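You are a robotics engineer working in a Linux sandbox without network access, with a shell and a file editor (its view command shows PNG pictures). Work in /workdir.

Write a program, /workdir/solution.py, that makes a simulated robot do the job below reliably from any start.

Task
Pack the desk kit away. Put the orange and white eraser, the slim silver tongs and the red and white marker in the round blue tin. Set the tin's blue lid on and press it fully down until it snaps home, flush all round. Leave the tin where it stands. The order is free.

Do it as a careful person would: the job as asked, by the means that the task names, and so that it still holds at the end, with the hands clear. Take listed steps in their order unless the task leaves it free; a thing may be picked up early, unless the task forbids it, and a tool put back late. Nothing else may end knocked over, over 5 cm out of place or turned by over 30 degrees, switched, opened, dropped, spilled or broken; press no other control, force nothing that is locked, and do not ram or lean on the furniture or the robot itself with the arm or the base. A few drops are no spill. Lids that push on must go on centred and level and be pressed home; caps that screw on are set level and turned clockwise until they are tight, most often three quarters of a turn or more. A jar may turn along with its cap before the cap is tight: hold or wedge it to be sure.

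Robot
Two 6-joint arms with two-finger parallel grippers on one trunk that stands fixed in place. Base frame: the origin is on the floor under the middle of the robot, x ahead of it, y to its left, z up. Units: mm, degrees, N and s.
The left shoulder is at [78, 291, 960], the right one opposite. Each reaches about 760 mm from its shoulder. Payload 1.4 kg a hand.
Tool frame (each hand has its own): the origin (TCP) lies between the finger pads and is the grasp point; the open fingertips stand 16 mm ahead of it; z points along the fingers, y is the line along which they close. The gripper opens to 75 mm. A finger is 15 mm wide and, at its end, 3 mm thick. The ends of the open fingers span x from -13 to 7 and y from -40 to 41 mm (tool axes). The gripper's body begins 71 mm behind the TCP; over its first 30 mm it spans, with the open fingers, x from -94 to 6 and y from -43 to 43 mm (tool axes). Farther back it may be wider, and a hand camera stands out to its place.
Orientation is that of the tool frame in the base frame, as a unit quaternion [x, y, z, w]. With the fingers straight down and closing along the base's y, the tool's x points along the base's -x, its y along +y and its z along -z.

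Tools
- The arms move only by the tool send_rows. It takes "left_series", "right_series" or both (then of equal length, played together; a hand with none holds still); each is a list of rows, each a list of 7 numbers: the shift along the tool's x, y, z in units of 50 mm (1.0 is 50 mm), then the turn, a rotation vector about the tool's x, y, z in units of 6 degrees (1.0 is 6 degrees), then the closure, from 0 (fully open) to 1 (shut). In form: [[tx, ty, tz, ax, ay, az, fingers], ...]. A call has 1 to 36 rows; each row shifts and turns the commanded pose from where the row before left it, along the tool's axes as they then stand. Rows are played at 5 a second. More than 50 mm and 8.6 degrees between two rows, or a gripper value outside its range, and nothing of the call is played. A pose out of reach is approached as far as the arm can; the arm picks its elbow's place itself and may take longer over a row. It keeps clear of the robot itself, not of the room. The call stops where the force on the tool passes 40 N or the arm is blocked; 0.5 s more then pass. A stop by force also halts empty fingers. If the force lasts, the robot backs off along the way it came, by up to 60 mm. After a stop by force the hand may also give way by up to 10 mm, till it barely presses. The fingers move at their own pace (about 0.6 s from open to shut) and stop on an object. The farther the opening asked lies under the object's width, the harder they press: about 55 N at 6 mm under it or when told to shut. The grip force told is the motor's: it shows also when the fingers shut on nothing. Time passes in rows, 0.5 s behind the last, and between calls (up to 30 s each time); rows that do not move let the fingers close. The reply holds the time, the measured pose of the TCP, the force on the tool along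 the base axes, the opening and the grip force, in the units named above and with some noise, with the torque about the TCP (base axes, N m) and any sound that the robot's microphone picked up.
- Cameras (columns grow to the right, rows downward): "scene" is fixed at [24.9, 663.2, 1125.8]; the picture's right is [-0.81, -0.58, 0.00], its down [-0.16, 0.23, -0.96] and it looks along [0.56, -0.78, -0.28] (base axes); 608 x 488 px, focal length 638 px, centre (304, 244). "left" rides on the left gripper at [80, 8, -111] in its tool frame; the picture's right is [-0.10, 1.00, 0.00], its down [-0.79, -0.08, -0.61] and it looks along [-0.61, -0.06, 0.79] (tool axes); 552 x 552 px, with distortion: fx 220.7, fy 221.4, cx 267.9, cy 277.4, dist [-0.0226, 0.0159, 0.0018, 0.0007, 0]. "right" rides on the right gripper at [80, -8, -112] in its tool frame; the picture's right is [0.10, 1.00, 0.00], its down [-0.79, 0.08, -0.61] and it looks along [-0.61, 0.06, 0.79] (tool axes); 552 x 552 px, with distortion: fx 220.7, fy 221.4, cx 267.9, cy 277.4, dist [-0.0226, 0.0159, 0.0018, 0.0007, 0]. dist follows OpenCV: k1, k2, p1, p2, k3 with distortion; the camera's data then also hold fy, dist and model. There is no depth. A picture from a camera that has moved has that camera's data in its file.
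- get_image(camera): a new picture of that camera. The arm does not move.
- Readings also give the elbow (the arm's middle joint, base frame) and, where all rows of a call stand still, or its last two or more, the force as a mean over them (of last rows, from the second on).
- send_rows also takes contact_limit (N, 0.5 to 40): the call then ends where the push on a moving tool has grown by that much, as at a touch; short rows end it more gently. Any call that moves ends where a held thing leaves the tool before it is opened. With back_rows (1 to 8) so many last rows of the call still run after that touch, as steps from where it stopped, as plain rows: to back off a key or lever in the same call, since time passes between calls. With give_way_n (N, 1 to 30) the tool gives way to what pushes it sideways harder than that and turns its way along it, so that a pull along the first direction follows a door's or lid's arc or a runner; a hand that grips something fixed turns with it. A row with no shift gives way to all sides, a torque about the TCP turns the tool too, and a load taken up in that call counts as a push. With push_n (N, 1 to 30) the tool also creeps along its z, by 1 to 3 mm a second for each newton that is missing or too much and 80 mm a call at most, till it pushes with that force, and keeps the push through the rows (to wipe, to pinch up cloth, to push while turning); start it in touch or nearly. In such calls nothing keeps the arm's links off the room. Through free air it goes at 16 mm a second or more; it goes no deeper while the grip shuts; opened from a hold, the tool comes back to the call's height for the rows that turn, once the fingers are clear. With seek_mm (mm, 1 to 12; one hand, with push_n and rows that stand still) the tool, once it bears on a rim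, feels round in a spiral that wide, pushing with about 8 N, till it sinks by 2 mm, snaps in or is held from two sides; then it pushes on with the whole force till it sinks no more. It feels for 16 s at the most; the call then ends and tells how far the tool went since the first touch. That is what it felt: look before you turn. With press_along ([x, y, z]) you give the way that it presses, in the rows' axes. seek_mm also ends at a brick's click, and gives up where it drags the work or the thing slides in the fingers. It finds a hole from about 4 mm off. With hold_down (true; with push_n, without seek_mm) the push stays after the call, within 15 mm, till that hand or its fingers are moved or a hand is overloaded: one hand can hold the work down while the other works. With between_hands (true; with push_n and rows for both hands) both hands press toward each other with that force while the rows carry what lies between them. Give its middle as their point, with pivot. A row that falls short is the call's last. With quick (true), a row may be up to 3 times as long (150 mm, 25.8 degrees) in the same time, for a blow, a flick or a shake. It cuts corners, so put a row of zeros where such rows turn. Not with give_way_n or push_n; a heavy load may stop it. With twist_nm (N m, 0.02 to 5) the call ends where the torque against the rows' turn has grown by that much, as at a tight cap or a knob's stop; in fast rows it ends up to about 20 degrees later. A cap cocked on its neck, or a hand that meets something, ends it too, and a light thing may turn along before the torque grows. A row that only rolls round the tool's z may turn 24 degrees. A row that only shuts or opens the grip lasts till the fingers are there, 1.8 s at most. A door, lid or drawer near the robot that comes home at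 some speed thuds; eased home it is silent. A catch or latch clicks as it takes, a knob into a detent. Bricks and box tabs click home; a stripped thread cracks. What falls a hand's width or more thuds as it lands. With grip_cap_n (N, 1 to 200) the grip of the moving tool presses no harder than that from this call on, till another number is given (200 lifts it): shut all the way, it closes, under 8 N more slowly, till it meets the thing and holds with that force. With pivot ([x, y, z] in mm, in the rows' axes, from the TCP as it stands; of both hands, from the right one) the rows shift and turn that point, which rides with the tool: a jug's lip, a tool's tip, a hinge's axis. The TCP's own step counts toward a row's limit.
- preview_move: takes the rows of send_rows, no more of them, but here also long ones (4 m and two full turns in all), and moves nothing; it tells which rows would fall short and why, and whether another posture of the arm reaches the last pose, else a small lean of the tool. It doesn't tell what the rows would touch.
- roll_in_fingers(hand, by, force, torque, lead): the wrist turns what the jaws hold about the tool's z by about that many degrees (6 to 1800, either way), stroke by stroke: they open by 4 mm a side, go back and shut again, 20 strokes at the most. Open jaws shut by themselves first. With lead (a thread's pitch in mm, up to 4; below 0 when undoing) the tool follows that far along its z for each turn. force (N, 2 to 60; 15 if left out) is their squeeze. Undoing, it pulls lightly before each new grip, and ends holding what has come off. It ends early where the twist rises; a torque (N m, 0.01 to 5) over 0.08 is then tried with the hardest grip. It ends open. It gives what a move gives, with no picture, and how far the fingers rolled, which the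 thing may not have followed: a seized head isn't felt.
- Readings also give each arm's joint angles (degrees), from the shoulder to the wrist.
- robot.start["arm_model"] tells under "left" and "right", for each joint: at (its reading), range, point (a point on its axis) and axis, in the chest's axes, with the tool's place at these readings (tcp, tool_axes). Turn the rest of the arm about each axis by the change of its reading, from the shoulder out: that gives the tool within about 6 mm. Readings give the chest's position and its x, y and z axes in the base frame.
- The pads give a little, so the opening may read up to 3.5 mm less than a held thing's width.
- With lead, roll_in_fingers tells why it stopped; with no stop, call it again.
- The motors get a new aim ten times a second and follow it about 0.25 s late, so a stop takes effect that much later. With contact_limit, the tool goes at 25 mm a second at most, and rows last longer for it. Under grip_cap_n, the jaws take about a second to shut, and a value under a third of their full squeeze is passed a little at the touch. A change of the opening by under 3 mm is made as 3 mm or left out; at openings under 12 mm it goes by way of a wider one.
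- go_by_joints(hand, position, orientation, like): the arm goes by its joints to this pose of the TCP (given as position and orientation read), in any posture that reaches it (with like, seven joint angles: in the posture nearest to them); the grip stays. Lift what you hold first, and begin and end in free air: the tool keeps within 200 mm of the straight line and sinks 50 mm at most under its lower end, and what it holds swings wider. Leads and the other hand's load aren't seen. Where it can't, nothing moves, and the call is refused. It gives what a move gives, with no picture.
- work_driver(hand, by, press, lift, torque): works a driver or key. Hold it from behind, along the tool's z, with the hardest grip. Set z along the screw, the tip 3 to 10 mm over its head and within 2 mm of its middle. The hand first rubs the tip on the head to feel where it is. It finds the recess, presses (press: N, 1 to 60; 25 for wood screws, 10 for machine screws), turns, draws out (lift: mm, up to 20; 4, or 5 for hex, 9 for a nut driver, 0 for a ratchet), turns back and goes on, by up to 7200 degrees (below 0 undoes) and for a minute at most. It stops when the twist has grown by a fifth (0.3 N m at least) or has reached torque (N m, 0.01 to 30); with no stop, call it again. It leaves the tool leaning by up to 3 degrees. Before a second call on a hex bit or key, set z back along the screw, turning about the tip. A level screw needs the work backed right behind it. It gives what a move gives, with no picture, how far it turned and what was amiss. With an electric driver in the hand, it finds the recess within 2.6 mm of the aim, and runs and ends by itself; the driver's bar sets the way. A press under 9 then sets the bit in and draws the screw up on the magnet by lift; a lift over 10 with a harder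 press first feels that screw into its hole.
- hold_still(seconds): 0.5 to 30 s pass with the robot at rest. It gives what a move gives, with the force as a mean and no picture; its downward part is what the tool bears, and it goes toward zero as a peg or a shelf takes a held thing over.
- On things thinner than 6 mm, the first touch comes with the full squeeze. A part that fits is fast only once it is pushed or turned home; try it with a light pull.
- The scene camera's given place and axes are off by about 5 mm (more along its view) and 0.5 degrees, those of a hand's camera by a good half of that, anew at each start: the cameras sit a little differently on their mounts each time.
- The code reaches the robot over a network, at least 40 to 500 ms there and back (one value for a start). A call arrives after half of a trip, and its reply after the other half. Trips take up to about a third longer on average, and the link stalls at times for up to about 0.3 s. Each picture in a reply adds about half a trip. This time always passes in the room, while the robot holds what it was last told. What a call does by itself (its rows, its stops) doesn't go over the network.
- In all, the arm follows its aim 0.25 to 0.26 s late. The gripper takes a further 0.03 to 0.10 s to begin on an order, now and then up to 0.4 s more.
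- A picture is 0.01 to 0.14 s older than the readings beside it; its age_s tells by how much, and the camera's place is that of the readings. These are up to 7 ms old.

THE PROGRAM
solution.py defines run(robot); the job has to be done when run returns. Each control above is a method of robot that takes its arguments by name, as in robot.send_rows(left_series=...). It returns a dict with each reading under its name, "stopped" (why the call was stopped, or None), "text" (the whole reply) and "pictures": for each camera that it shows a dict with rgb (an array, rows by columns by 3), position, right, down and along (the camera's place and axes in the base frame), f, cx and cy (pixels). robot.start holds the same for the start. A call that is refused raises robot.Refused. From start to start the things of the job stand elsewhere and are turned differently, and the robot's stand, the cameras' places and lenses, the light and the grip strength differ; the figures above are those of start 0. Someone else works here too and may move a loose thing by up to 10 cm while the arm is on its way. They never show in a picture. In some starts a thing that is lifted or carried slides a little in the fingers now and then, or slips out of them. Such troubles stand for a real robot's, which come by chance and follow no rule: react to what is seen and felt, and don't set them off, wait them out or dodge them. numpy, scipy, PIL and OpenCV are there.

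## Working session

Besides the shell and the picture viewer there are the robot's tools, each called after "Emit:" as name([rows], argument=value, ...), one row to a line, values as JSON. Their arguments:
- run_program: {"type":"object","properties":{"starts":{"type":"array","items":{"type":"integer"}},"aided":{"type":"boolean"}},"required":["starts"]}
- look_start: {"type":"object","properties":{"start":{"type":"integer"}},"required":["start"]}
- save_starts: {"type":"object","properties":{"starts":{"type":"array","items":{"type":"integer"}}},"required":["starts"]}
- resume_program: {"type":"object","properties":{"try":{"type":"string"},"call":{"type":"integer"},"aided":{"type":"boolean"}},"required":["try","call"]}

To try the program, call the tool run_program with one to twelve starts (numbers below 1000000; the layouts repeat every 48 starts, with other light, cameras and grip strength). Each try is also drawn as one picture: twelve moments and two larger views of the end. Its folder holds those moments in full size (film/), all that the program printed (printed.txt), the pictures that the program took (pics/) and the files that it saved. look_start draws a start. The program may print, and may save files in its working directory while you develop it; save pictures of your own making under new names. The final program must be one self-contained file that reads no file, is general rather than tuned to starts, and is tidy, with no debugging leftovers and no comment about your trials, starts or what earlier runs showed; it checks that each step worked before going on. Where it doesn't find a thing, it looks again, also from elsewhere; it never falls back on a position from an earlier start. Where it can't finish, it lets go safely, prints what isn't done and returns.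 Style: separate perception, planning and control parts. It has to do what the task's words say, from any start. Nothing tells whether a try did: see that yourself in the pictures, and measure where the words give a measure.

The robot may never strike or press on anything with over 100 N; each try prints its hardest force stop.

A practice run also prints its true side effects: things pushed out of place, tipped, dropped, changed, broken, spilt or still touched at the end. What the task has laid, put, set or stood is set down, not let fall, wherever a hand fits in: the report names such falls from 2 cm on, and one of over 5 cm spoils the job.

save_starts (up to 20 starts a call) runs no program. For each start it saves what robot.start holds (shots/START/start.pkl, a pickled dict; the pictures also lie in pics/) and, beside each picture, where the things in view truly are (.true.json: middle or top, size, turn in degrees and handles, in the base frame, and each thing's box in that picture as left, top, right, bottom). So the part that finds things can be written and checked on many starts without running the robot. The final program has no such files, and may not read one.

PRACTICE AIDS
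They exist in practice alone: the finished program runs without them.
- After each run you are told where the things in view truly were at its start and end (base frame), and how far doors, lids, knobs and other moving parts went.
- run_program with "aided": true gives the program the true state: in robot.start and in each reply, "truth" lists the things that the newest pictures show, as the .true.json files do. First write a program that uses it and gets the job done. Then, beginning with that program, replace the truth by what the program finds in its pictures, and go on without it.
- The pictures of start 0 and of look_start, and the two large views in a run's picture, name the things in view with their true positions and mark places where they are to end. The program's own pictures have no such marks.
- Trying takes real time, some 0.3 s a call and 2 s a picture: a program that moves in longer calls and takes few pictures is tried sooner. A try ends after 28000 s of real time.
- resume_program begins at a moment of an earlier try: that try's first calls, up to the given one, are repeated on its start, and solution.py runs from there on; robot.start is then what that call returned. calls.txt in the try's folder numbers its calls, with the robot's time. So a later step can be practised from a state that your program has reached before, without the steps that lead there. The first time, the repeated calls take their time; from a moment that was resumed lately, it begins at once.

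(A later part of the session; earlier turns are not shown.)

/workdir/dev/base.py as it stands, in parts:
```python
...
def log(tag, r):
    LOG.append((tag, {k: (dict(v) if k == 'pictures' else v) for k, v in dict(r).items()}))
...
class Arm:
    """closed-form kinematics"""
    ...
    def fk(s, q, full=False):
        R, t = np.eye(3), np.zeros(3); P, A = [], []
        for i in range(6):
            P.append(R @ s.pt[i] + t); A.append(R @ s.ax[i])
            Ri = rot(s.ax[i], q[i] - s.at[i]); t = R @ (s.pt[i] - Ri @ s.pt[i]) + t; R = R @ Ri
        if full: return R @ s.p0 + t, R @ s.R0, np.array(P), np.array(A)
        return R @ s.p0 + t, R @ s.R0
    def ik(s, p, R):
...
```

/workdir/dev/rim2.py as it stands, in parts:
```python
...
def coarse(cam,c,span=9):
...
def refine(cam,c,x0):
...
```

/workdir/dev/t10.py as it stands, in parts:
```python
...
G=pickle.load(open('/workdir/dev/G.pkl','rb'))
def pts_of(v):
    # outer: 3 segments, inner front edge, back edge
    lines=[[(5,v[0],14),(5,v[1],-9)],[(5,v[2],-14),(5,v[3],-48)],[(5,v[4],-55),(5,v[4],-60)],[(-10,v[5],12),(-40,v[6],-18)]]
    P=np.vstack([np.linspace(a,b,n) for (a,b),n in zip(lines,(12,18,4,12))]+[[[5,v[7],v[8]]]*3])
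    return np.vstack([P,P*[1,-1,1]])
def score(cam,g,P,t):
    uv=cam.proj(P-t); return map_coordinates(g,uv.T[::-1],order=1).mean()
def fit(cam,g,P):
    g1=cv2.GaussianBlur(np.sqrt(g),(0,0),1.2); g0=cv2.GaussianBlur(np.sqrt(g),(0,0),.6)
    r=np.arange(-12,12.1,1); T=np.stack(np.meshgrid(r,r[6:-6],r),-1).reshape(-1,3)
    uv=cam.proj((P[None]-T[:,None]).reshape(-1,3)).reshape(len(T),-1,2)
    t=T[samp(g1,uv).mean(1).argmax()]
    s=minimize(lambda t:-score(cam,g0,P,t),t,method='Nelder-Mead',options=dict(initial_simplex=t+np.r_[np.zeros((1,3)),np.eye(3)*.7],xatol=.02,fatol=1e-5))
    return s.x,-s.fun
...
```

View /workdir/dev/z.png

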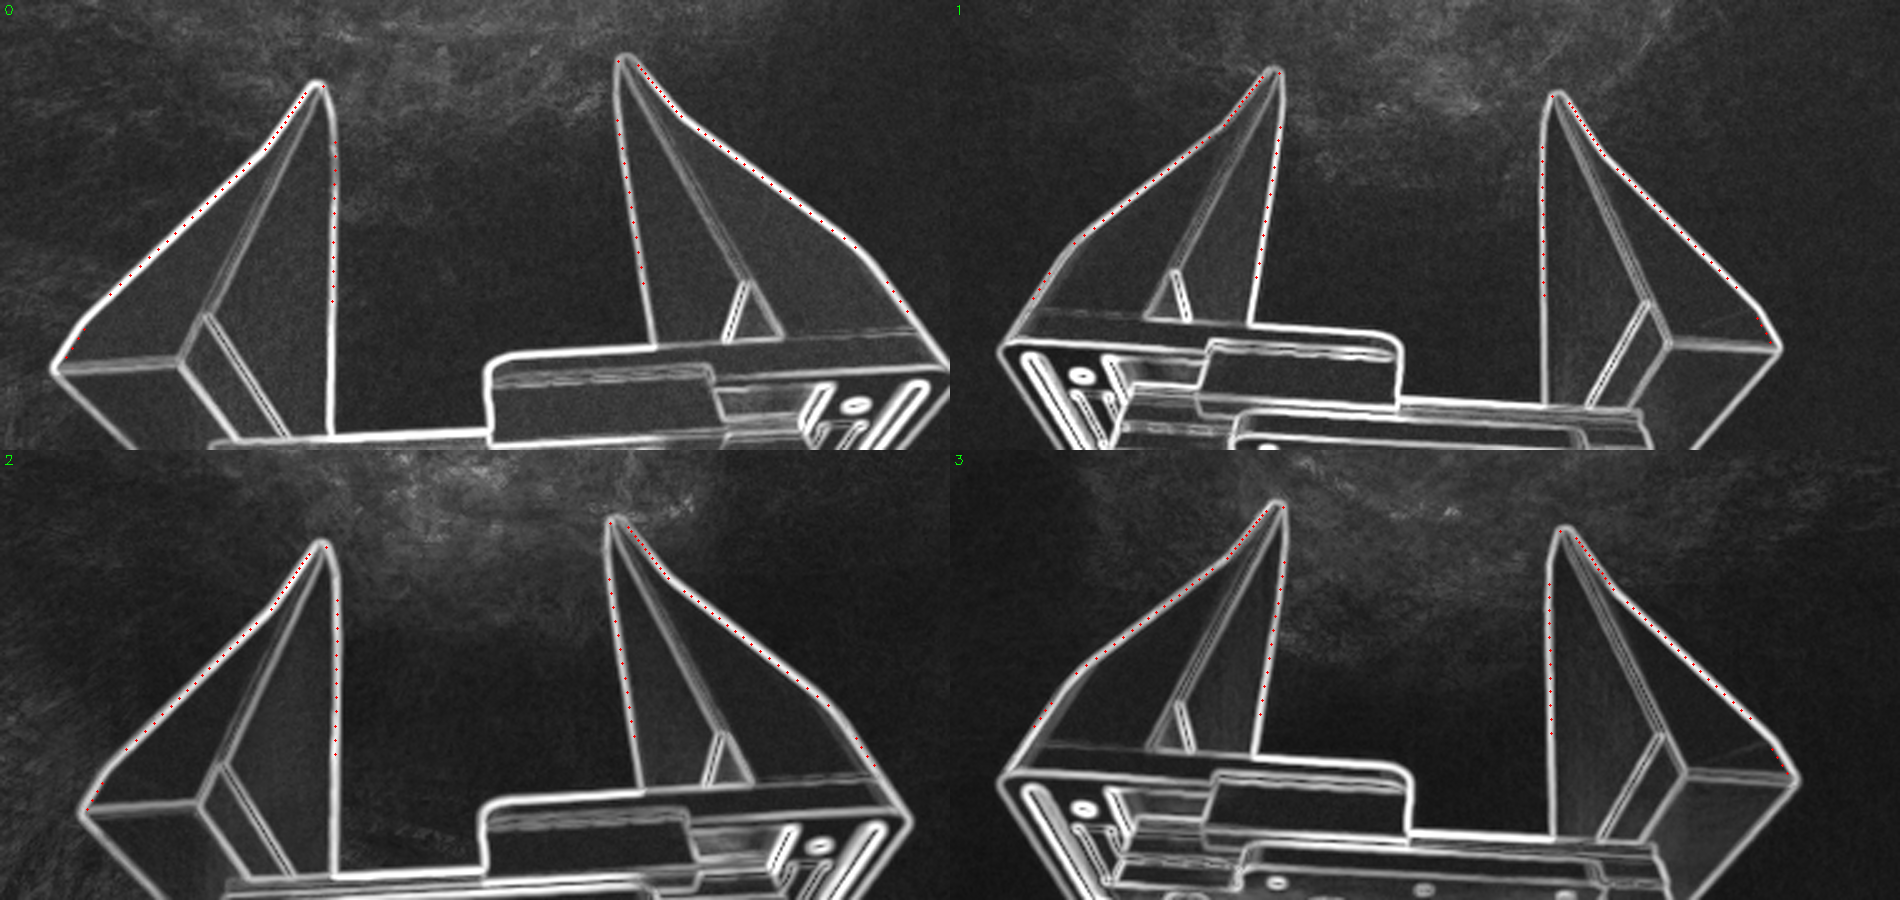

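```bash
cd /workdir
cat > dev/t11.py <<'E'
import sys; sys.path.insert(0,'/workdir/dev')
from base import *
np.set_printoptions(precision=2,suppress=True,linewidth=170)
for s in (2,7,20):
  L=pickle.load(open(f'/workdir/runs/006_start{s}/log.pkl','rb')); st=L[-1][1]
  for side in ('left','right'):
    a=Arm(st,side)
    D=[d for t,d in L[:-1] if d['side']==side and t in('view','step','via')]
    lag=[];tau=[];ce=[]
    for d in D:
        q=np.array(d[side+'_joint angles'])[a.J]; p,R,P,A=a.fk(q,True)
        F=np.array(d[side+'_wrist_force']); T=np.array(d[side+'_torque'])
        tau.append([A[j]@(np.cross(p-P[j],F)/1000+T) for j in range(6)]); lag.append(a.ik(d['cp'],d['cR'])[0]-q)
    lag=np.array(lag);tau=np.array(tau)
    f=np.array([np.polyfit(tau[:,j],lag[:,j],1) for j in range(6)])
    print(s,side,'slope',f[:,0],'icpt',f[:,1],'res',np.std(lag-tau*f[:,0]-f[:,1],0),'sd',lag.std(0),'tausd',tau.std(0))
print([ (k,v) for k,v in D[3].items() if k not in('text','pic')])
E
python3 dev/t11.py; cat > dev/t12.py <<'E'
exec(open('/workdir/dev/t10.py').read().split("v=np.array([41.8")[0])
v=np.array([42.87,46.76,48.85,62.97,63.76,38.24,40.59,38.71,16.92])
ts={k:fit(c,g,pts_of(v))[0]-[1.7,0,-2.3] for k,(c,g) in G.items()}
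GG={k:(c,cv2.GaussianBlur(np.sqrt(g),(0,0),.6)) for k,(c,g) in G.items()}
def P2(v):
    lines=[[(5,v[0],12),(5,v[1],-7)],[(5,v[2],-13),(5,v[3],-45)],[(5,v[4],-53),(5,v[4],-58)],[(-10,v[5],12),(-40,v[6],-18)],[(5,v[7],v[8]),(5,v[7],v[8])]]
    P=np.vstack([np.linspace(a,b,n) for (a,b),n in zip(lines,(12,18,4,12,3))]); return np.vstack([P,P*[1,-1,1]])
v=np.array([42,46,47.5,60,62,37.7,40,40,17.8])
v=minimize(lambda v:-sum(score(c,g,P2(v),ts[k]) for k,(c,g) in GG.items()),v,method='Powell',bounds=[(x-1.5,x+1.5) for x in v[:7]]+[(39.7,40.7),(16,20)]).x
print(v)
for k,(c,g) in G.items(): print(k,ts[k],fit(c,g,P2(v)))
E
python3 dev/t12.py
```

```text
2 left slope [-0.23  0.24 -0.22  0.13  0.19 -0.89] icpt [ 0.09  0.4  -0.7   0.39  0.28  0.02] res [0.19 0.68 0.63 0.5  0.25 0.27] sd [0.2  0.72 0.74 0.53 0.25 0.29] tausd [0.33 0.89 1.75 1.36 0.11 0.1 ]
2 right slope [-0.2   0.32 -0.19  0.17  0.26 -1.88] icpt [-0.08 -0.16  0.3  -0.29 -0.15  0.04] res [0.17 0.63 0.51 0.39 0.29 0.24] sd [0.18 0.69 0.63 0.46 0.29 0.28] tausd [0.35 0.94 1.86 1.46 0.12 0.08]
7 left slope [-0.31  0.35 -0.22  0.15  0.13 -1.55] icpt [ 0.1   0.06 -0.22  0.07  0.25  0.06] res [0.19 0.61 0.47 0.42 0.24 0.25] sd [0.22 0.7  0.64 0.48 0.24 0.29] tausd [0.37 1.   2.02 1.57 0.14 0.09]
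7 right slope [-0.19  0.34 -0.28  0.25  0.36 -1.  ] icpt [-0.13  0.05 -0.04 -0.05 -0.28 -0.09] res [0.15 0.64 0.46 0.4  0.25 0.22] sd [0.16 0.72 0.68 0.53 0.25 0.24] tausd [0.34 0.92 1.8  1.38 0.11 0.1 ]
20 left slope [-0.24  0.32 -0.23  0.19 -0.04 -1.42] icpt [-0.08 -0.12  0.15  0.01 -0.01 -0.16] res [0.12 0.6  0.31 0.31 0.23 0.26] sd [0.14 0.66 0.51 0.4  0.23 0.29] tausd [0.3  0.9  1.75 1.37 0.1  0.1 ]
20 right slope [-0.2   0.49 -0.24  0.19 -0.17 -0.82] icpt [-0.13  0.03  0.01 -0.14 -0.13  0.17] res [0.18 0.64 0.3  0.32 0.32 0.22] sd [0.2  0.78 0.55 0.43 0.32 0.24] tausd [0.45 0.91 1.89 1.51 0.18 0.11]
[('stopped', None), ('time', 106.5), ('left_position', [273.0, 328.6, 999.2]), ('left_orientation', [-0.001, 0.996, 0.003, 0.086]), ('left_wrist_force', [2.6, -0.6, 0.6]), ('left_mean force', [2.45, -0.91, 1.08]), ('left_torque', [0.04, 0.0, 0.05]), ('left_opening', 75.0), ('left_finger_force', 0.0), ('left_joint angles', [-6.9, -11.8, 0.0, 109.8, 72.1, 89.2, -6.7]), ('left_elbow', [26.2, 296.0, 1218.0]), ('right_position', [578.1, -100.6, 928.5]), ('right_orientation', [0.841, -0.486, 0.127, -0.201]), ('right_wrist_force', [1.2, 1.6, -0.9]), ('right_mean force', [4.0, 1.7, -1.15]), ('right_torque', [-0.03, -0.03, -0.06]), ('right_opening', 75.0), ('right_finger_force', 0.0), ('right_joint angles', [25.2, 39.6, 0.0, 69.3, 43.6, 88.8, -94.5]), ('right_elbow', [230.1, -219.9, 1163.0]), ("right joints allow a turn about the tool's z of", [220.0, -20.0]), ('chest position', [-0.1, 0.0, 959.9]), ('chest axes', [[1.0, 0.0, 0.0], [0.0, 1.0, 0.0], [0.0, 0.0, 1.0]]), ('side', 'right'), ('cp', array([ 579.55, -102.09,  938.43])), ('cR', array([[ 0.49, -0.76,  0.42],
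       [-0.87, -0.44,  0.23],
       [ 0.01, -0.48, -0.88]]))]
[42.21 45.34 47.4  60.83 62.68 37.64 39.78 40.7  18.04]
(2, 'left') [-3.84 -0.08  5.74] (array([-3.99, -0.26,  6.74]), np.float64(1.4113972187042236))
(2, 'right') [ 4.51  0.33 -2.49] (array([ 4.52,  0.44, -2.74]), np.float64(1.2292779684066772))
(7, 'left') [1.43 0.74 2.56] (array([1.56, 0.6 , 2.13]), np.float64(1.2997794151306152))
(7, 'right') [ 0.26 -0.28 -3.65] (array([ 0.14, -0.1 , -3.17]), np.float64(1.1528265476226807))
(20, 'left') [ 6.21  2.22 -7.37] (array([ 6.01,  2.08, -6.74]), np.float64(1.3495817184448242))
(20, 'right') [ 0.94 -2.65  0.13] (array([ 0.91, -2.5 ,  0.26]), np.float64(1.255068302154541))
```

```bash
cd /workdir; ls; ls dev runs; cat dev/base.py; cat dev/cam.py; cat dev/truth.py; cat dev/mont.py
```

```text
dev
pics
runs
shots
solution.py
start0
dev:
G.pkl
base.py
c1.pkl
cal.pkl
cam.py
fit1.py
kin.py
lin.pkl
mont.py
o.txt
rim2.py
scene0.png
scene1.png
scene2.png
scene3.png
t1.py
t10.py
t11.py
t12.py
t2.py
t3.py
t4.py
t5.py
t6.py
t7.py
t8.py
t9.py
truth.py
v2.png
v20.png
v7.png
z.png

runs:
002_start1
005_start1
006_start2
006_start20
006_start7
import numpy as np, pickle, json, time
from scipy.spatial.transform import Rotation as Rot
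np.set_printoptions(precision=1, suppress=True, linewidth=160)
def rot(axis, deg):
    return Rot.from_rotvec(np.radians(deg) * np.asarray(axis, float)).as_matrix()
def tool_R(azim, tilt, spin):
    R = rot([0, 0, 1], azim + spin) @ np.diag([-1., 1, -1])
    a = np.radians(azim)
    return rot([np.sin(a), -np.cos(a), 0], tilt) @ R
def pose(r, side):
    return np.array(r[side + '_position'], float), Rot.from_quat(r[side + '_orientation']).as_matrix()
def rows_between(p0, R0, p1, R1, g, step=30., turn=6.):
    rv = Rot.from_matrix(R0.T @ R1).as_rotvec()
    n = int(max(1, np.ceil(np.linalg.norm(p1 - p0) / step), np.ceil(np.degrees(np.linalg.norm(rv)) / turn)))
    rows, R = [], R0
    for i in range(n):
        rows.append([*(R.T @ (p1 - p0) / n / 50), *(np.degrees(rv) / n / 6), g])
        R = R @ Rot.from_rotvec(rv / n).as_matrix()
    return [[float(v) for v in r] for r in rows]
LOG = []
def log(tag, r):
    LOG.append((tag, {k: (dict(v) if k == 'pictures' else v) for k, v in dict(r).items()}))
def dump():
    pickle.dump(LOG, open('log.pkl', 'wb'))
BASE = {'left': np.array([60., 300]), 'right': np.array([60., -300])}
def azim(side, p):
    d = np.asarray(p)[:2] - BASE[side]
    return np.degrees(np.arctan2(d[1], d[0]))

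class Arm:
    """closed-form kinematics"""
    J = [0, 1, 3, 4, 5, 6]
    def __init__(s, start, side):
        m = start['arm_model'][side]
        s.side = side; s.sg = 1. if side == 'left' else -1.
        C = np.array(start['chest axes']).T; c = np.array(start['chest position'])
        s.at = np.array(m['at'])[s.J]; s.rng = np.array(m['range'])[s.J]
        s.pt = np.array(m['point'])[s.J] @ C.T + c
        ax = np.array(m['axis'])[s.J] @ C.T
        s.ax = ax / np.linalg.norm(ax, axis=1)[:, None]
        s.p0 = C @ np.array(m['tcp']) + c
        s.R0 = Rot.from_matrix(C @ np.array(m['tool_axes']).T).as_matrix()
    def fk(s, q, full=False):
        R, t = np.eye(3), np.zeros(3); P, A = [], []
        for i in range(6):
            P.append(R @ s.pt[i] + t); A.append(R @ s.ax[i])
            Ri = rot(s.ax[i], q[i] - s.at[i]); t = R @ (s.pt[i] - Ri @ s.pt[i]) + t; R = R @ Ri
        if full: return R @ s.p0 + t, R @ s.R0, np.array(P), np.array(A)
        return R @ s.p0 + t, R @ s.R0
    def ik(s, p, R):
        p = np.asarray(p, float); x, y, z = R[..., 0], R[..., 1], R[..., 2]
        W = p - 166.3 * z - 44. * x - np.array([60, 300 * s.sg, 960.])
        az = np.arctan2(W[..., 1], W[..., 0]); ca, sa = np.cos(az), np.sin(az)
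        zr = z[..., 0] * ca + z[..., 1] * sa; zn = -z[..., 0] * sa + z[..., 1] * ca
        pit = np.arctan2(-z[..., 2], zr)
        r = np.hypot(W[..., 0], W[..., 1]) - 20 - 74 * np.cos(pit); h = W[..., 2] + 74 * np.sin(pit)
        d = np.hypot(r, h); L1, L2 = 264., np.hypot(245, 60); off = np.degrees(np.arctan2(60, 245))
        bend = np.arccos(np.clip((d * d - L1 * L1 - L2 * L2) / (2 * L1 * L2), -1, 1))
        q2 = np.degrees(np.arctan2(r, h) - np.arctan2(L2 * np.sin(bend), L1 + L2 * np.cos(bend)))
        q3 = np.degrees(bend) + off
        q4 = np.degrees(pit) + 90 - q2 - q3
        a5 = np.stack([np.sin(pit) * ca, np.sin(pit) * sa, np.cos(pit)], -1)
        q5 = 90 + s.sg * np.degrees(np.arcsin(zn))
        q6 = s.sg * np.degrees(np.arctan2(-(a5 * y).sum(-1), -(a5 * x).sum(-1)))
        return np.stack([-s.sg * np.degrees(az), q2, q3, q4, q5, q6], -1), L1 + L2 - d
    def ok(s, p, R, m=8):
        q, sl = s.ik(p, R)
        return (sl > m) & np.all((q > s.rng[:, 0] + 2) & (q < s.rng[:, 1] - 2), -1)
import numpy as np, cv2, pickle
from scipy.spatial.transform import Rotation as Rot
from scipy.optimize import least_squares
from scipy.ndimage import map_coordinates, gaussian_filter
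np.set_printoptions(precision=1, suppress=True, linewidth=160)
class Cam:
    def __init__(s, pic):
        s.rgb = np.asarray(pic['rgb']); s.p = np.array(pic['position'], float)
        s.R = Rot.from_matrix(np.array([pic['right'], pic['down'], pic['along']]).T).as_matrix()
        s.K = np.array([[pic['f'], 0, pic['cx']], [0, pic.get('fy', pic['f']), pic['cy']], [0, 0, 1]])
        s.d = np.array(pic.get('dist', np.zeros(5)), float)
    def moved(s, x):
        import copy
        c = copy.copy(s); c.p = s.p + x[:3]; c.R = Rot.from_rotvec(np.radians(x[3:6])).as_matrix() @ s.R
        return c
    def proj(s, P):
        Q = (np.atleast_2d(P) - s.p) @ s.R
        x, y = Q[:, 0] / Q[:, 2], Q[:, 1] / Q[:, 2]; r2 = x * x + y * y
        k1, k2, p1, p2, k3 = s.d
        k = 1 + k1 * r2 + k2 * r2 ** 2 + k3 * r2 ** 3
        return np.c_[s.K[0, 0] * (x * k + 2 * p1 * x * y + p2 * (r2 + 2 * x * x)) + s.K[0, 2], s.K[1, 1] * (y * k + p1 * (r2 + 2 * y * y) + 2 * p2 * x * y) + s.K[1, 2]]
    def rays(s, uv):
        n = cv2.undistortPoints(np.asarray(uv, float).reshape(-1, 1, 2), s.K, s.d).reshape(-1, 2)
        v = np.c_[n, np.ones(len(n))] @ s.R.T
        return v / np.linalg.norm(v, axis=1)[:, None]
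    def onz(s, uv, z):
        v = s.rays(uv); return s.p + v * ((z - s.p[2]) / v[:, 2])[:, None]
def circle(c, r, z, n=180):
    a = np.linspace(0, 2 * np.pi, n, endpoint=False)
    return np.c_[c[0] + r * np.cos(a), c[1] + r * np.sin(a), np.full(n, z)]
def tri(cams, uvs):
    A = np.zeros((3, 3)); b = np.zeros(3)
    for c, uv in zip(cams, uvs):
        v = c.rays([uv])[0]; M = np.eye(3) - np.outer(v, v); A += M; b += M @ c.p
    P = np.linalg.solve(A, b)
    return P, [float(np.linalg.norm(c.proj(P)[0] - uv).round(1)) for c, uv in zip(cams, uvs)]
def draw(im, uv, col, k=1, closed=True, off=(0,0)):
    cv2.polylines(im, [np.round(((uv - off + .5) * k - .5) * 16).astype(np.int32)], closed, col, 1, cv2.LINE_AA, 4)
import json,pickle,numpy as np
def truth(s):
    T={}
    for c in ['scene','left','right']:
        for t in json.load(open(f'/workdir/shots/{s}/pics/000_{c}.true.json'))['things']:
            T.setdefault(t['name'],t)
    return T
def start(s): return pickle.load(open(f'/workdir/shots/{s}/start.pkl','rb'))
if __name__=='__main__':
  for s in range(48):
    T=truth(s); d=start(s)
    print(s,'L',d['left_position'],'R',d['right_position'],'scene',d['pictures']['scene']['position'],d['pictures']['scene']['along'],d['pictures']['scene']['f'], d['pictures']['scene']['rgb'].shape, 'chest',d['chest position'])
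    for n,t in T.items():
        print('     ',n,t['centre'],t.get('size'),t.get('yaw'),t.get('foot_top_z'),t.get('handles',''), t.get('pivot',''))
import sys,cv2,numpy as np
def mont(ims,out,cols=3,k=1.0,gamma=1.0,crop=None,labels=None):
    L=[]
    for i,a in enumerate(ims):
        if isinstance(a,str): 
            lab=a.split('/')[-1]; a=cv2.imread(a)
        else: lab=str(i); a=np.ascontiguousarray(a[...,::-1])
        if labels: lab=labels[i]
        if crop: a=a[crop[1]:crop[3],crop[0]:crop[2]]
        a=(255*(a/255.)**gamma).astype('uint8')
        a=cv2.resize(a,None,fx=k,fy=k,interpolation=cv2.INTER_CUBIC if k>1 else cv2.INTER_AREA)
        cv2.putText(a,lab,(4,14),0,0.45,(0,255,0),1); L.append(a)
    h=max(a.shape[0] for a in L); w=max(a.shape[1] for a in L)
    im=np.zeros((h*((len(L)+cols-1)//cols),w*cols,3),'uint8')
    for i,a in enumerate(L): im[h*(i//cols):h*(i//cols)+a.shape[0],w*(i%cols):w*(i%cols)+a.shape[1]]=a
    cv2.imwrite(out,im)
```

```bash
cd /workdir; cat solution.py; cat dev/fit1.py; cat dev/rim2.py; cat dev/t8.py; cat dev/t12.py
```

```text
import numpy as np, pickle, json, time
from scipy.spatial.transform import Rotation as Rot
np.set_printoptions(precision=1, suppress=True, linewidth=160)
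def rot(axis, deg):
    return Rot.from_rotvec(np.radians(deg) * np.asarray(axis, float)).as_matrix()
def tool_R(azim, tilt, spin):
    R = rot([0, 0, 1], azim + spin) @ np.diag([-1., 1, -1])
    a = np.radians(azim)
    return rot([np.sin(a), -np.cos(a), 0], tilt) @ R
def pose(r, side):
    return np.array(r[side + '_position'], float), Rot.from_quat(r[side + '_orientation']).as_matrix()
def rows_between(p0, R0, p1, R1, g, step=30., turn=6.):
    rv = Rot.from_matrix(R0.T @ R1).as_rotvec()
    n = int(max(1, np.ceil(np.linalg.norm(p1 - p0) / step), np.ceil(np.degrees(np.linalg.norm(rv)) / turn)))
    rows, R = [], R0
    for i in range(n):
        rows.append([*(R.T @ (p1 - p0) / n / 50), *(np.degrees(rv) / n / 6), g])
        R = R @ Rot.from_rotvec(rv / n).as_matrix()
    return [[float(v) for v in r] for r in rows]
LOG = []
def log(tag, r):
    LOG.append((tag, {k: (dict(v) if k == 'pictures' else v) for k, v in dict(r).items()}))
def dump():
    pickle.dump(LOG, open('log.pkl', 'wb'))
BASE = {'left': np.array([60., 300]), 'right': np.array([60., -300])}
def azim(side, p):
    d = np.asarray(p)[:2] - BASE[side]
    return np.degrees(np.arctan2(d[1], d[0]))

class Arm:
    """closed-form kinematics"""
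    J = [0, 1, 3, 4, 5, 6]
    def __init__(s, start, side):
        m = start['arm_model'][side]
        s.side = side; s.sg = 1. if side == 'left' else -1.
        C = np.array(start['chest axes']).T; c = np.array(start['chest position'])
        s.at = np.array(m['at'])[s.J]; s.rng = np.array(m['range'])[s.J]
        s.pt = np.array(m['point'])[s.J] @ C.T + c
        ax = np.array(m['axis'])[s.J] @ C.T
        s.ax = ax / np.linalg.norm(ax, axis=1)[:, None]
        s.p0 = C @ np.array(m['tcp']) + c
        s.R0 = Rot.from_matrix(C @ np.array(m['tool_axes']).T).as_matrix()
    def fk(s, q, full=False):
        R, t = np.eye(3), np.zeros(3); P, A = [], []
        for i in range(6):
            P.append(R @ s.pt[i] + t); A.append(R @ s.ax[i])
            Ri = rot(s.ax[i], q[i] - s.at[i]); t = R @ (s.pt[i] - Ri @ s.pt[i]) + t; R = R @ Ri
        if full: return R @ s.p0 + t, R @ s.R0, np.array(P), np.array(A)
        return R @ s.p0 + t, R @ s.R0
    def ik(s, p, R):
        p = np.asarray(p, float); x, y, z = R[..., 0], R[..., 1], R[..., 2]
        W = p - 166.3 * z - 44. * x - np.array([60, 300 * s.sg, 960.])
        az = np.arctan2(W[..., 1], W[..., 0]); ca, sa = np.cos(az), np.sin(az)
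        zr = z[..., 0] * ca + z[..., 1] * sa; zn = -z[..., 0] * sa + z[..., 1] * ca
        pit = np.arctan2(-z[..., 2], zr)
        r = np.hypot(W[..., 0], W[..., 1]) - 20 - 74 * np.cos(pit); h = W[..., 2] + 74 * np.sin(pit)
        d = np.hypot(r, h); L1, L2 = 264., np.hypot(245, 60); off = np.degrees(np.arctan2(60, 245))
        bend = np.arccos(np.clip((d * d - L1 * L1 - L2 * L2) / (2 * L1 * L2), -1, 1))
        q2 = np.degrees(np.arctan2(r, h) - np.arctan2(L2 * np.sin(bend), L1 + L2 * np.cos(bend)))
        q3 = np.degrees(bend) + off
        q4 = np.degrees(pit) + 90 - q2 - q3
        a5 = np.stack([np.sin(pit) * ca, np.sin(pit) * sa, np.cos(pit)], -1)
        q5 = 90 + s.sg * np.degrees(np.arcsin(zn))
        q6 = s.sg * np.degrees(np.arctan2(-(a5 * y).sum(-1), -(a5 * x).sum(-1)))
        return np.stack([-s.sg * np.degrees(az), q2, q3, q4, q5, q6], -1), L1 + L2 - d
    def ok(s, p, R, m=8):
        q, sl = s.ik(p, R)
        return (sl > m) & np.all((q > s.rng[:, 0] + 2) & (q < s.rng[:, 1] - 2), -1)
def run(robot):
    r = robot.start
    T = {t['name']: t for t in r['truth']}
    tin = np.array(T['stamp tin']['centre'][:2])
    cmd = {s: pose(r, s) for s in ('left', 'right')}
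    arms = {s: Arm(r, s) for s in cmd}
    rng = np.random.default_rng(1)
    def go(side, p, R, tag, step=30., turn=7., hold=0):
        rows = rows_between(*cmd[side], p, R, 0, step, turn) + [[0.] * 7] * hold
        for i in range(0, len(rows), 36):
            r = robot.send_rows(**{side + '_series': rows[i:i + 36]})
        cmd[side] = (p, R)
        d = {k: v for k, v in r.items() if k not in ('pictures', 'truth')}
        d.update(side=side, cp=p, cR=R)
        if r['stopped']: print(tag, r['stopped'])
        LOG.append((tag, d)); return d
    park = {s: (np.array([270., y, 1000]), tool_R(0, 10, 0)) for s, y in (('left', 330), ('right', -330))}
    for s in cmd: go(s, *park[s], 'park')
    for side in cmd:
        poses = []
        while len(poses) < 16:
            p = np.r_[tin + rng.uniform(-170, 170, 2), rng.uniform(870, 980)]
            R = tool_R(azim(side, p) + 0, rng.uniform(0, 45), rng.uniform(-100, 100))
            R = rot([np.cos(np.radians(azim(side, p))), np.sin(np.radians(azim(side, p))), 0], rng.uniform(-20, 20)) @ R
            if not arms[side].ok(p, R, 6): continue
            c = p + R @ [80, 0, -111]; v = R.T @ (np.r_[tin, 810] - c)
            if c[2] < 900: continue
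            if np.degrees(np.arccos(v @ np.array([-.3, 0, .95]) / np.linalg.norm(v))) > 25: continue
            poses.append((arms[side].ik(p, R)[0][5], p, R))
        poses.sort(key=lambda t: t[0])
        for _, p, R in poses:
            q0, q1 = arms[side].ik(*cmd[side])[0], arms[side].ik(p, R)[0]
            n = int(np.abs(q1 - q0).max() / 40) + 1
            for k in range(1, n):
                pm, Rm = arms[side].fk(q0 + (q1 - q0) * k / n); pm[2] = max(pm[2], 880)
                go(side, pm, Rm, 'via')
            d = go(side, p, R, 'view', hold=2)
            d['pic'] = dict(robot.get_image(camera=side)['pictures'][side])
        p = np.r_[BASE[side] + (tin - BASE[side]) * 520 / np.linalg.norm(tin - BASE[side]), 880]; R = tool_R(azim(side, p), 25, 0)
        go(side, p + [0, 0, 30], tool_R(azim(side, p), 25, 50), 'via')
        go(side, p, R, 'step')
        for ax in (2, 0, 1):
            for dd in [3] * 5 + [-3] * 10 + [3] * 5:
                p = p + dd * np.eye(3)[ax]
                go(side, p, R, 'step')
        go(side, *park[side], 'park')
    LOG.append(('start', {k: v for k, v in robot.start.items()}))
    dump()
import sys; sys.path.insert(0,'/workdir/dev')
from cam import *; from mont import *
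def strip(img, uv, nrm, half, step=0.5):
    o=np.arange(-half,half+1e-6,step)
    X=uv[:,0,None]+nrm[:,0,None]*o; Y=uv[:,1,None]+nrm[:,1,None]*o
    ok=(X>1)&(X<img.shape[1]-2)&(Y>1)&(Y<img.shape[0]-2)
    return o, map_coordinates(img,[Y,X],order=1,mode='nearest'), ok
def normals(cam,P):
    uv=cam.proj(P); t=np.roll(uv,-1,0)-np.roll(uv,1,0); t/=np.linalg.norm(t,axis=1)[:,None]
    n=np.c_[t[:,1],-t[:,0]]
    if np.sum((uv-uv.mean(0))*n)<0: n=-n
    return uv,n
def peaks(resp,o,ok,thr,k=3):
    out=[]
    for i in range(len(resp)):
        r=resp[i]; m=np.where((r[1:-1]>r[:-2])&(r[1:-1]>=r[2:])&(r[1:-1]>thr)&ok[i,1:-1])[0]+1
        for j in m[np.argsort(-r[m])][:k]:
            d=0.5*(r[j-1]-r[j+1])/(r[j-1]-2*r[j]+r[j+1]-1e-9)
            out.append((i,o[j]+d*(o[1]-o[0]),r[j]))
    return np.array(out).reshape(-1,3)
def ridge(S,w=5):
    return np.minimum(S-np.roll(S,w,1),S-np.roll(S,-w,1))
def find_rim(cam,c,half=45):
    g=np.log(gaussian_filter(cam.rgb.astype(float).mean(2),0.6)+10)
    P=circle(c,97.5,810,240); uv,n=normals(cam,P)
    o,S,ok=strip(g,uv,n,half); r=ridge(S); ok[:,:5]=ok[:,-5:]=False
    pk=peaks(r,o,ok,0.05); idx=pk[:,0].astype(int); pts=uv[idx]+n[idx]*pk[:,1:2]
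    Q=cam.onz(pts,810)[:,:2]
    rng=np.random.default_rng(0); best=(0,None)
    for _ in range(3000):
        a,b,d=Q[rng.choice(len(Q),3,replace=False)]
        A=2*np.array([b-a,d-a]); 
        if abs(np.linalg.det(A))<1000: continue
        m=np.linalg.solve(A,[b@b-a@a,d@d-a@a]); R=np.linalg.norm(a-m)
        if not 85<R<112: continue
        inl=np.abs(np.linalg.norm(Q-m,axis=1)-R)<2
        if inl.sum()>best[0]: best=(inl.sum(),inl)
    return pts[best[1]],pts
def circ_res(cam,pts,c,r,z):
    Q=cam.onz(pts,z); d=Q[:,:2]-c; L=np.linalg.norm(d,axis=1)
    near=np.c_[c+d/L[:,None]*r,np.full(len(L),z)]
    tan=np.c_[-d[:,1],d[:,0],0*L]/L[:,None]
    u=cam.proj(near); t=cam.proj(near+tan)-u; t/=np.linalg.norm(t,axis=1)[:,None]
    return (pts-u)[:,0]*t[:,1]-(pts-u)[:,1]*t[:,0]
if __name__=='__main__':
    L=pickle.load(open('/workdir/runs/005_start1/log.pkl','rb'))
    cams=[Cam(r['pictures']['right']) for t,r in L]; c=np.array([570.,-87]); ims=[]; out=[]
    for cam in cams:
        pts,allp=find_rim(cam,c)
        for it in range(3):
            s=least_squares(lambda x:np.r_[circ_res(cam.moved(x),pts,c,97.5,810),x[5]*3,x[:3]*0.02],np.zeros(6),loss='soft_l1',f_scale=0.5)
            pts=allp[np.abs(circ_res(cam.moved(s.x),allp,c,97.5,810))<1.2]
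        c2=cam.moved(s.x); out.append(c2); print(s.x.round(2),len(pts),np.std(circ_res(c2,pts,c,97.5,810)).round(2))
        im=cam.rgb.copy(); draw(im,c2.proj(circle(c,97.5,810)),(255,0,0)); draw(im,c2.proj(circle(c,96,729)),(255,255,0))
        draw(im,c2.proj(circle((520,-327),101,740)),(0,255,0))
        for z in (729,767): draw(im,c2.proj(np.array([[590+a*57.5,-87+b*52.5,z] for a,b in [(1,1),(1,-1),(-1,-1),(-1,1)]])),(0,255,255))
        ims.append(im)
    mont(ims,'/workdir/dev/z.png',3,1.2,0.8,(0,0,552,380)); pickle.dump(out,open('/workdir/dev/c1.pkl','wb'))
from fit1 import *
def blue_map(rgb):
    f=gaussian_filter(rgb.astype(np.float32),(.7,.7,0))
    return (f[...,2]-f[...,0])/(f[...,2]+f[...,0]+20)
def ridge_map(rgb):
    g=np.log(cv2.GaussianBlur(rgb.astype(np.float32).mean(2),(0,0),0.6)+10)
    return g-cv2.morphologyEx(g,cv2.MORPH_OPEN,np.ones((5,5),np.uint8))
def samp(m,uv,fill=0):
    u=np.rint(uv).astype(int); ok=(u[...,0]>=0)&(u[...,0]<m.shape[1])&(u[...,1]>=0)&(u[...,1]<m.shape[0])
    return np.where(ok,m[np.clip(u[...,1],0,m.shape[0]-1),np.clip(u[...,0],0,m.shape[1]-1)],fill)
def coarse(cam,c,span=9):
    rm=cv2.GaussianBlur(cv2.dilate(np.clip(ridge_map(cam.rgb)/0.2,0,1),np.ones((3,3),np.uint8)),(0,0),1.5)
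    bm=np.clip((blue_map(cam.rgb)-0.12)/0.12,0,1)
    rim=circle(c,97.5,810,90); wall=np.vstack([circle(c,98,z,40) for z in (735,760,785,802)])
    wall=wall[((wall[:,:2]-c)*(cam.p[:2]-wall[:,:2])).sum(1)>0]
    inner=circle(c,90,810,40); P=np.vstack([rim,inner,wall])
    v=np.r_[c,810]-cam.p; v/=np.linalg.norm(v); a=np.cross(v,[0.01,0,1]); a/=np.linalg.norm(a); b=np.cross(v,a)
    g=np.arange(-span,span+.01,.5); A,B=[x.ravel() for x in np.meshgrid(g,g)]
    rv=A[:,None]*a+B[:,None]*b; Rs=Rot.from_rotvec(np.radians(rv)).as_matrix(); best=(-9,None)
    for dr in (-14,-7,0,7,14):
        Q=np.einsum('nji,mj->nmi',Rs,P-cam.p-dr*v)+cam.p
        uv=cam.proj(Q.reshape(-1,3)).reshape(len(Rs),-1,2)
        s=samp(rm,uv[:,:90]).mean(1)-0.7*samp(bm,uv[:,90:130]).mean(1)+0.7*samp(bm,uv[:,130:]).sum(1)/max(len(wall),40)
        i=s.argmax()
        if s[i]>best[0]: best=(s[i],np.r_[dr*v,rv[i]])
    return best
def refine(cam,c,x0):
    g=np.log(gaussian_filter(cam.rgb.astype(float).mean(2),0.6)+10); x=x0.copy()
    for half,fs in ((10,2.),(7,1),(5,.5)):
        uv,n=normals(cam.moved(x),circle(c,97.5,810,240))
        o,S,ok=strip(g,uv,n,half+2.5); r=ridge(S); ok[:,:5]=ok[:,-5:]=False
        pk=peaks(r,o,ok,0.05,2); idx=pk[:,0].astype(int); pts=uv[idx]+n[idx]*pk[:,1:2]
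        x=least_squares(lambda x:np.r_[circ_res(cam.moved(x),pts,c,97.5,810),x[5]*1,x[:3]*0.03],x,loss='cauchy',f_scale=fs).x
    return x,pts[np.abs(circ_res(cam.moved(x),pts,c,97.5,810))<1]
import pickle,numpy as np
np.set_printoptions(precision=2,suppress=True,linewidth=210)
DATA=pickle.load(open('/workdir/dev/lin.pkl','rb'))
def fit(D,names,noise=0.1):
    A=[Jx@np.vstack([F[n][0]*F[n][1] for n in names]).T for F,Jx,x in D]; b=[Jx@x for F,Jx,x in D]
    def solve(I):
        M=np.vstack([A[i] for i in I]); y=np.concatenate([b[i] for i in I])
        return np.linalg.solve(M.T@M+noise**2*np.eye(M.shape[1]),M.T@y)
    w=solve(range(len(D)))
    return w,np.sqrt(np.mean([np.sum((A[i]@w-b[i])**2) for i in range(len(D))])),np.sqrt(np.mean([np.sum((A[i]@solve([j for j in range(len(D)) if j!=i])-b[i])**2) for i in range(len(D))]))
if __name__=='__main__':
  cur=['off','cam']; allf=list(next(iter(DATA.values()))[0][0])
  print([len(D) for D in DATA.values()])
  for it in range(5):
    best=[]
    for n in allf:
        if n in cur: continue
        r=np.array([fit(D,cur+[n])[1:] for D in DATA.values()]); best.append((r[:,1].mean(),n))
        if it<2: print(cur,n,r[:,0],r[:,1])
    cur.append(min(best)[1]); print('->',cur,min(best)[0])
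    for k,D in DATA.items():
        if it<3: print('   ',k,fit(D,cur)[0])
exec(open('/workdir/dev/t10.py').read().split("v=np.array([41.8")[0])
v=np.array([42.87,46.76,48.85,62.97,63.76,38.24,40.59,38.71,16.92])
ts={k:fit(c,g,pts_of(v))[0]-[1.7,0,-2.3] for k,(c,g) in G.items()}
GG={k:(c,cv2.GaussianBlur(np.sqrt(g),(0,0),.6)) for k,(c,g) in G.items()}
def P2(v):
    lines=[[(5,v[0],12),(5,v[1],-7)],[(5,v[2],-13),(5,v[3],-45)],[(5,v[4],-53),(5,v[4],-58)],[(-10,v[5],12),(-40,v[6],-18)],[(5,v[7],v[8]),(5,v[7],v[8])]]
    P=np.vstack([np.linspace(a,b,n) for (a,b),n in zip(lines,(12,18,4,12,3))]); return np.vstack([P,P*[1,-1,1]])
v=np.array([42,46,47.5,60,62,37.7,40,40,17.8])
v=minimize(lambda v:-sum(score(c,g,P2(v),ts[k]) for k,(c,g) in GG.items()),v,method='Powell',bounds=[(x-1.5,x+1.5) for x in v[:7]]+[(39.7,40.7),(16,20)]).x
print(v)
for k,(c,g) in G.items(): print(k,ts[k],fit(c,g,P2(v)))
```

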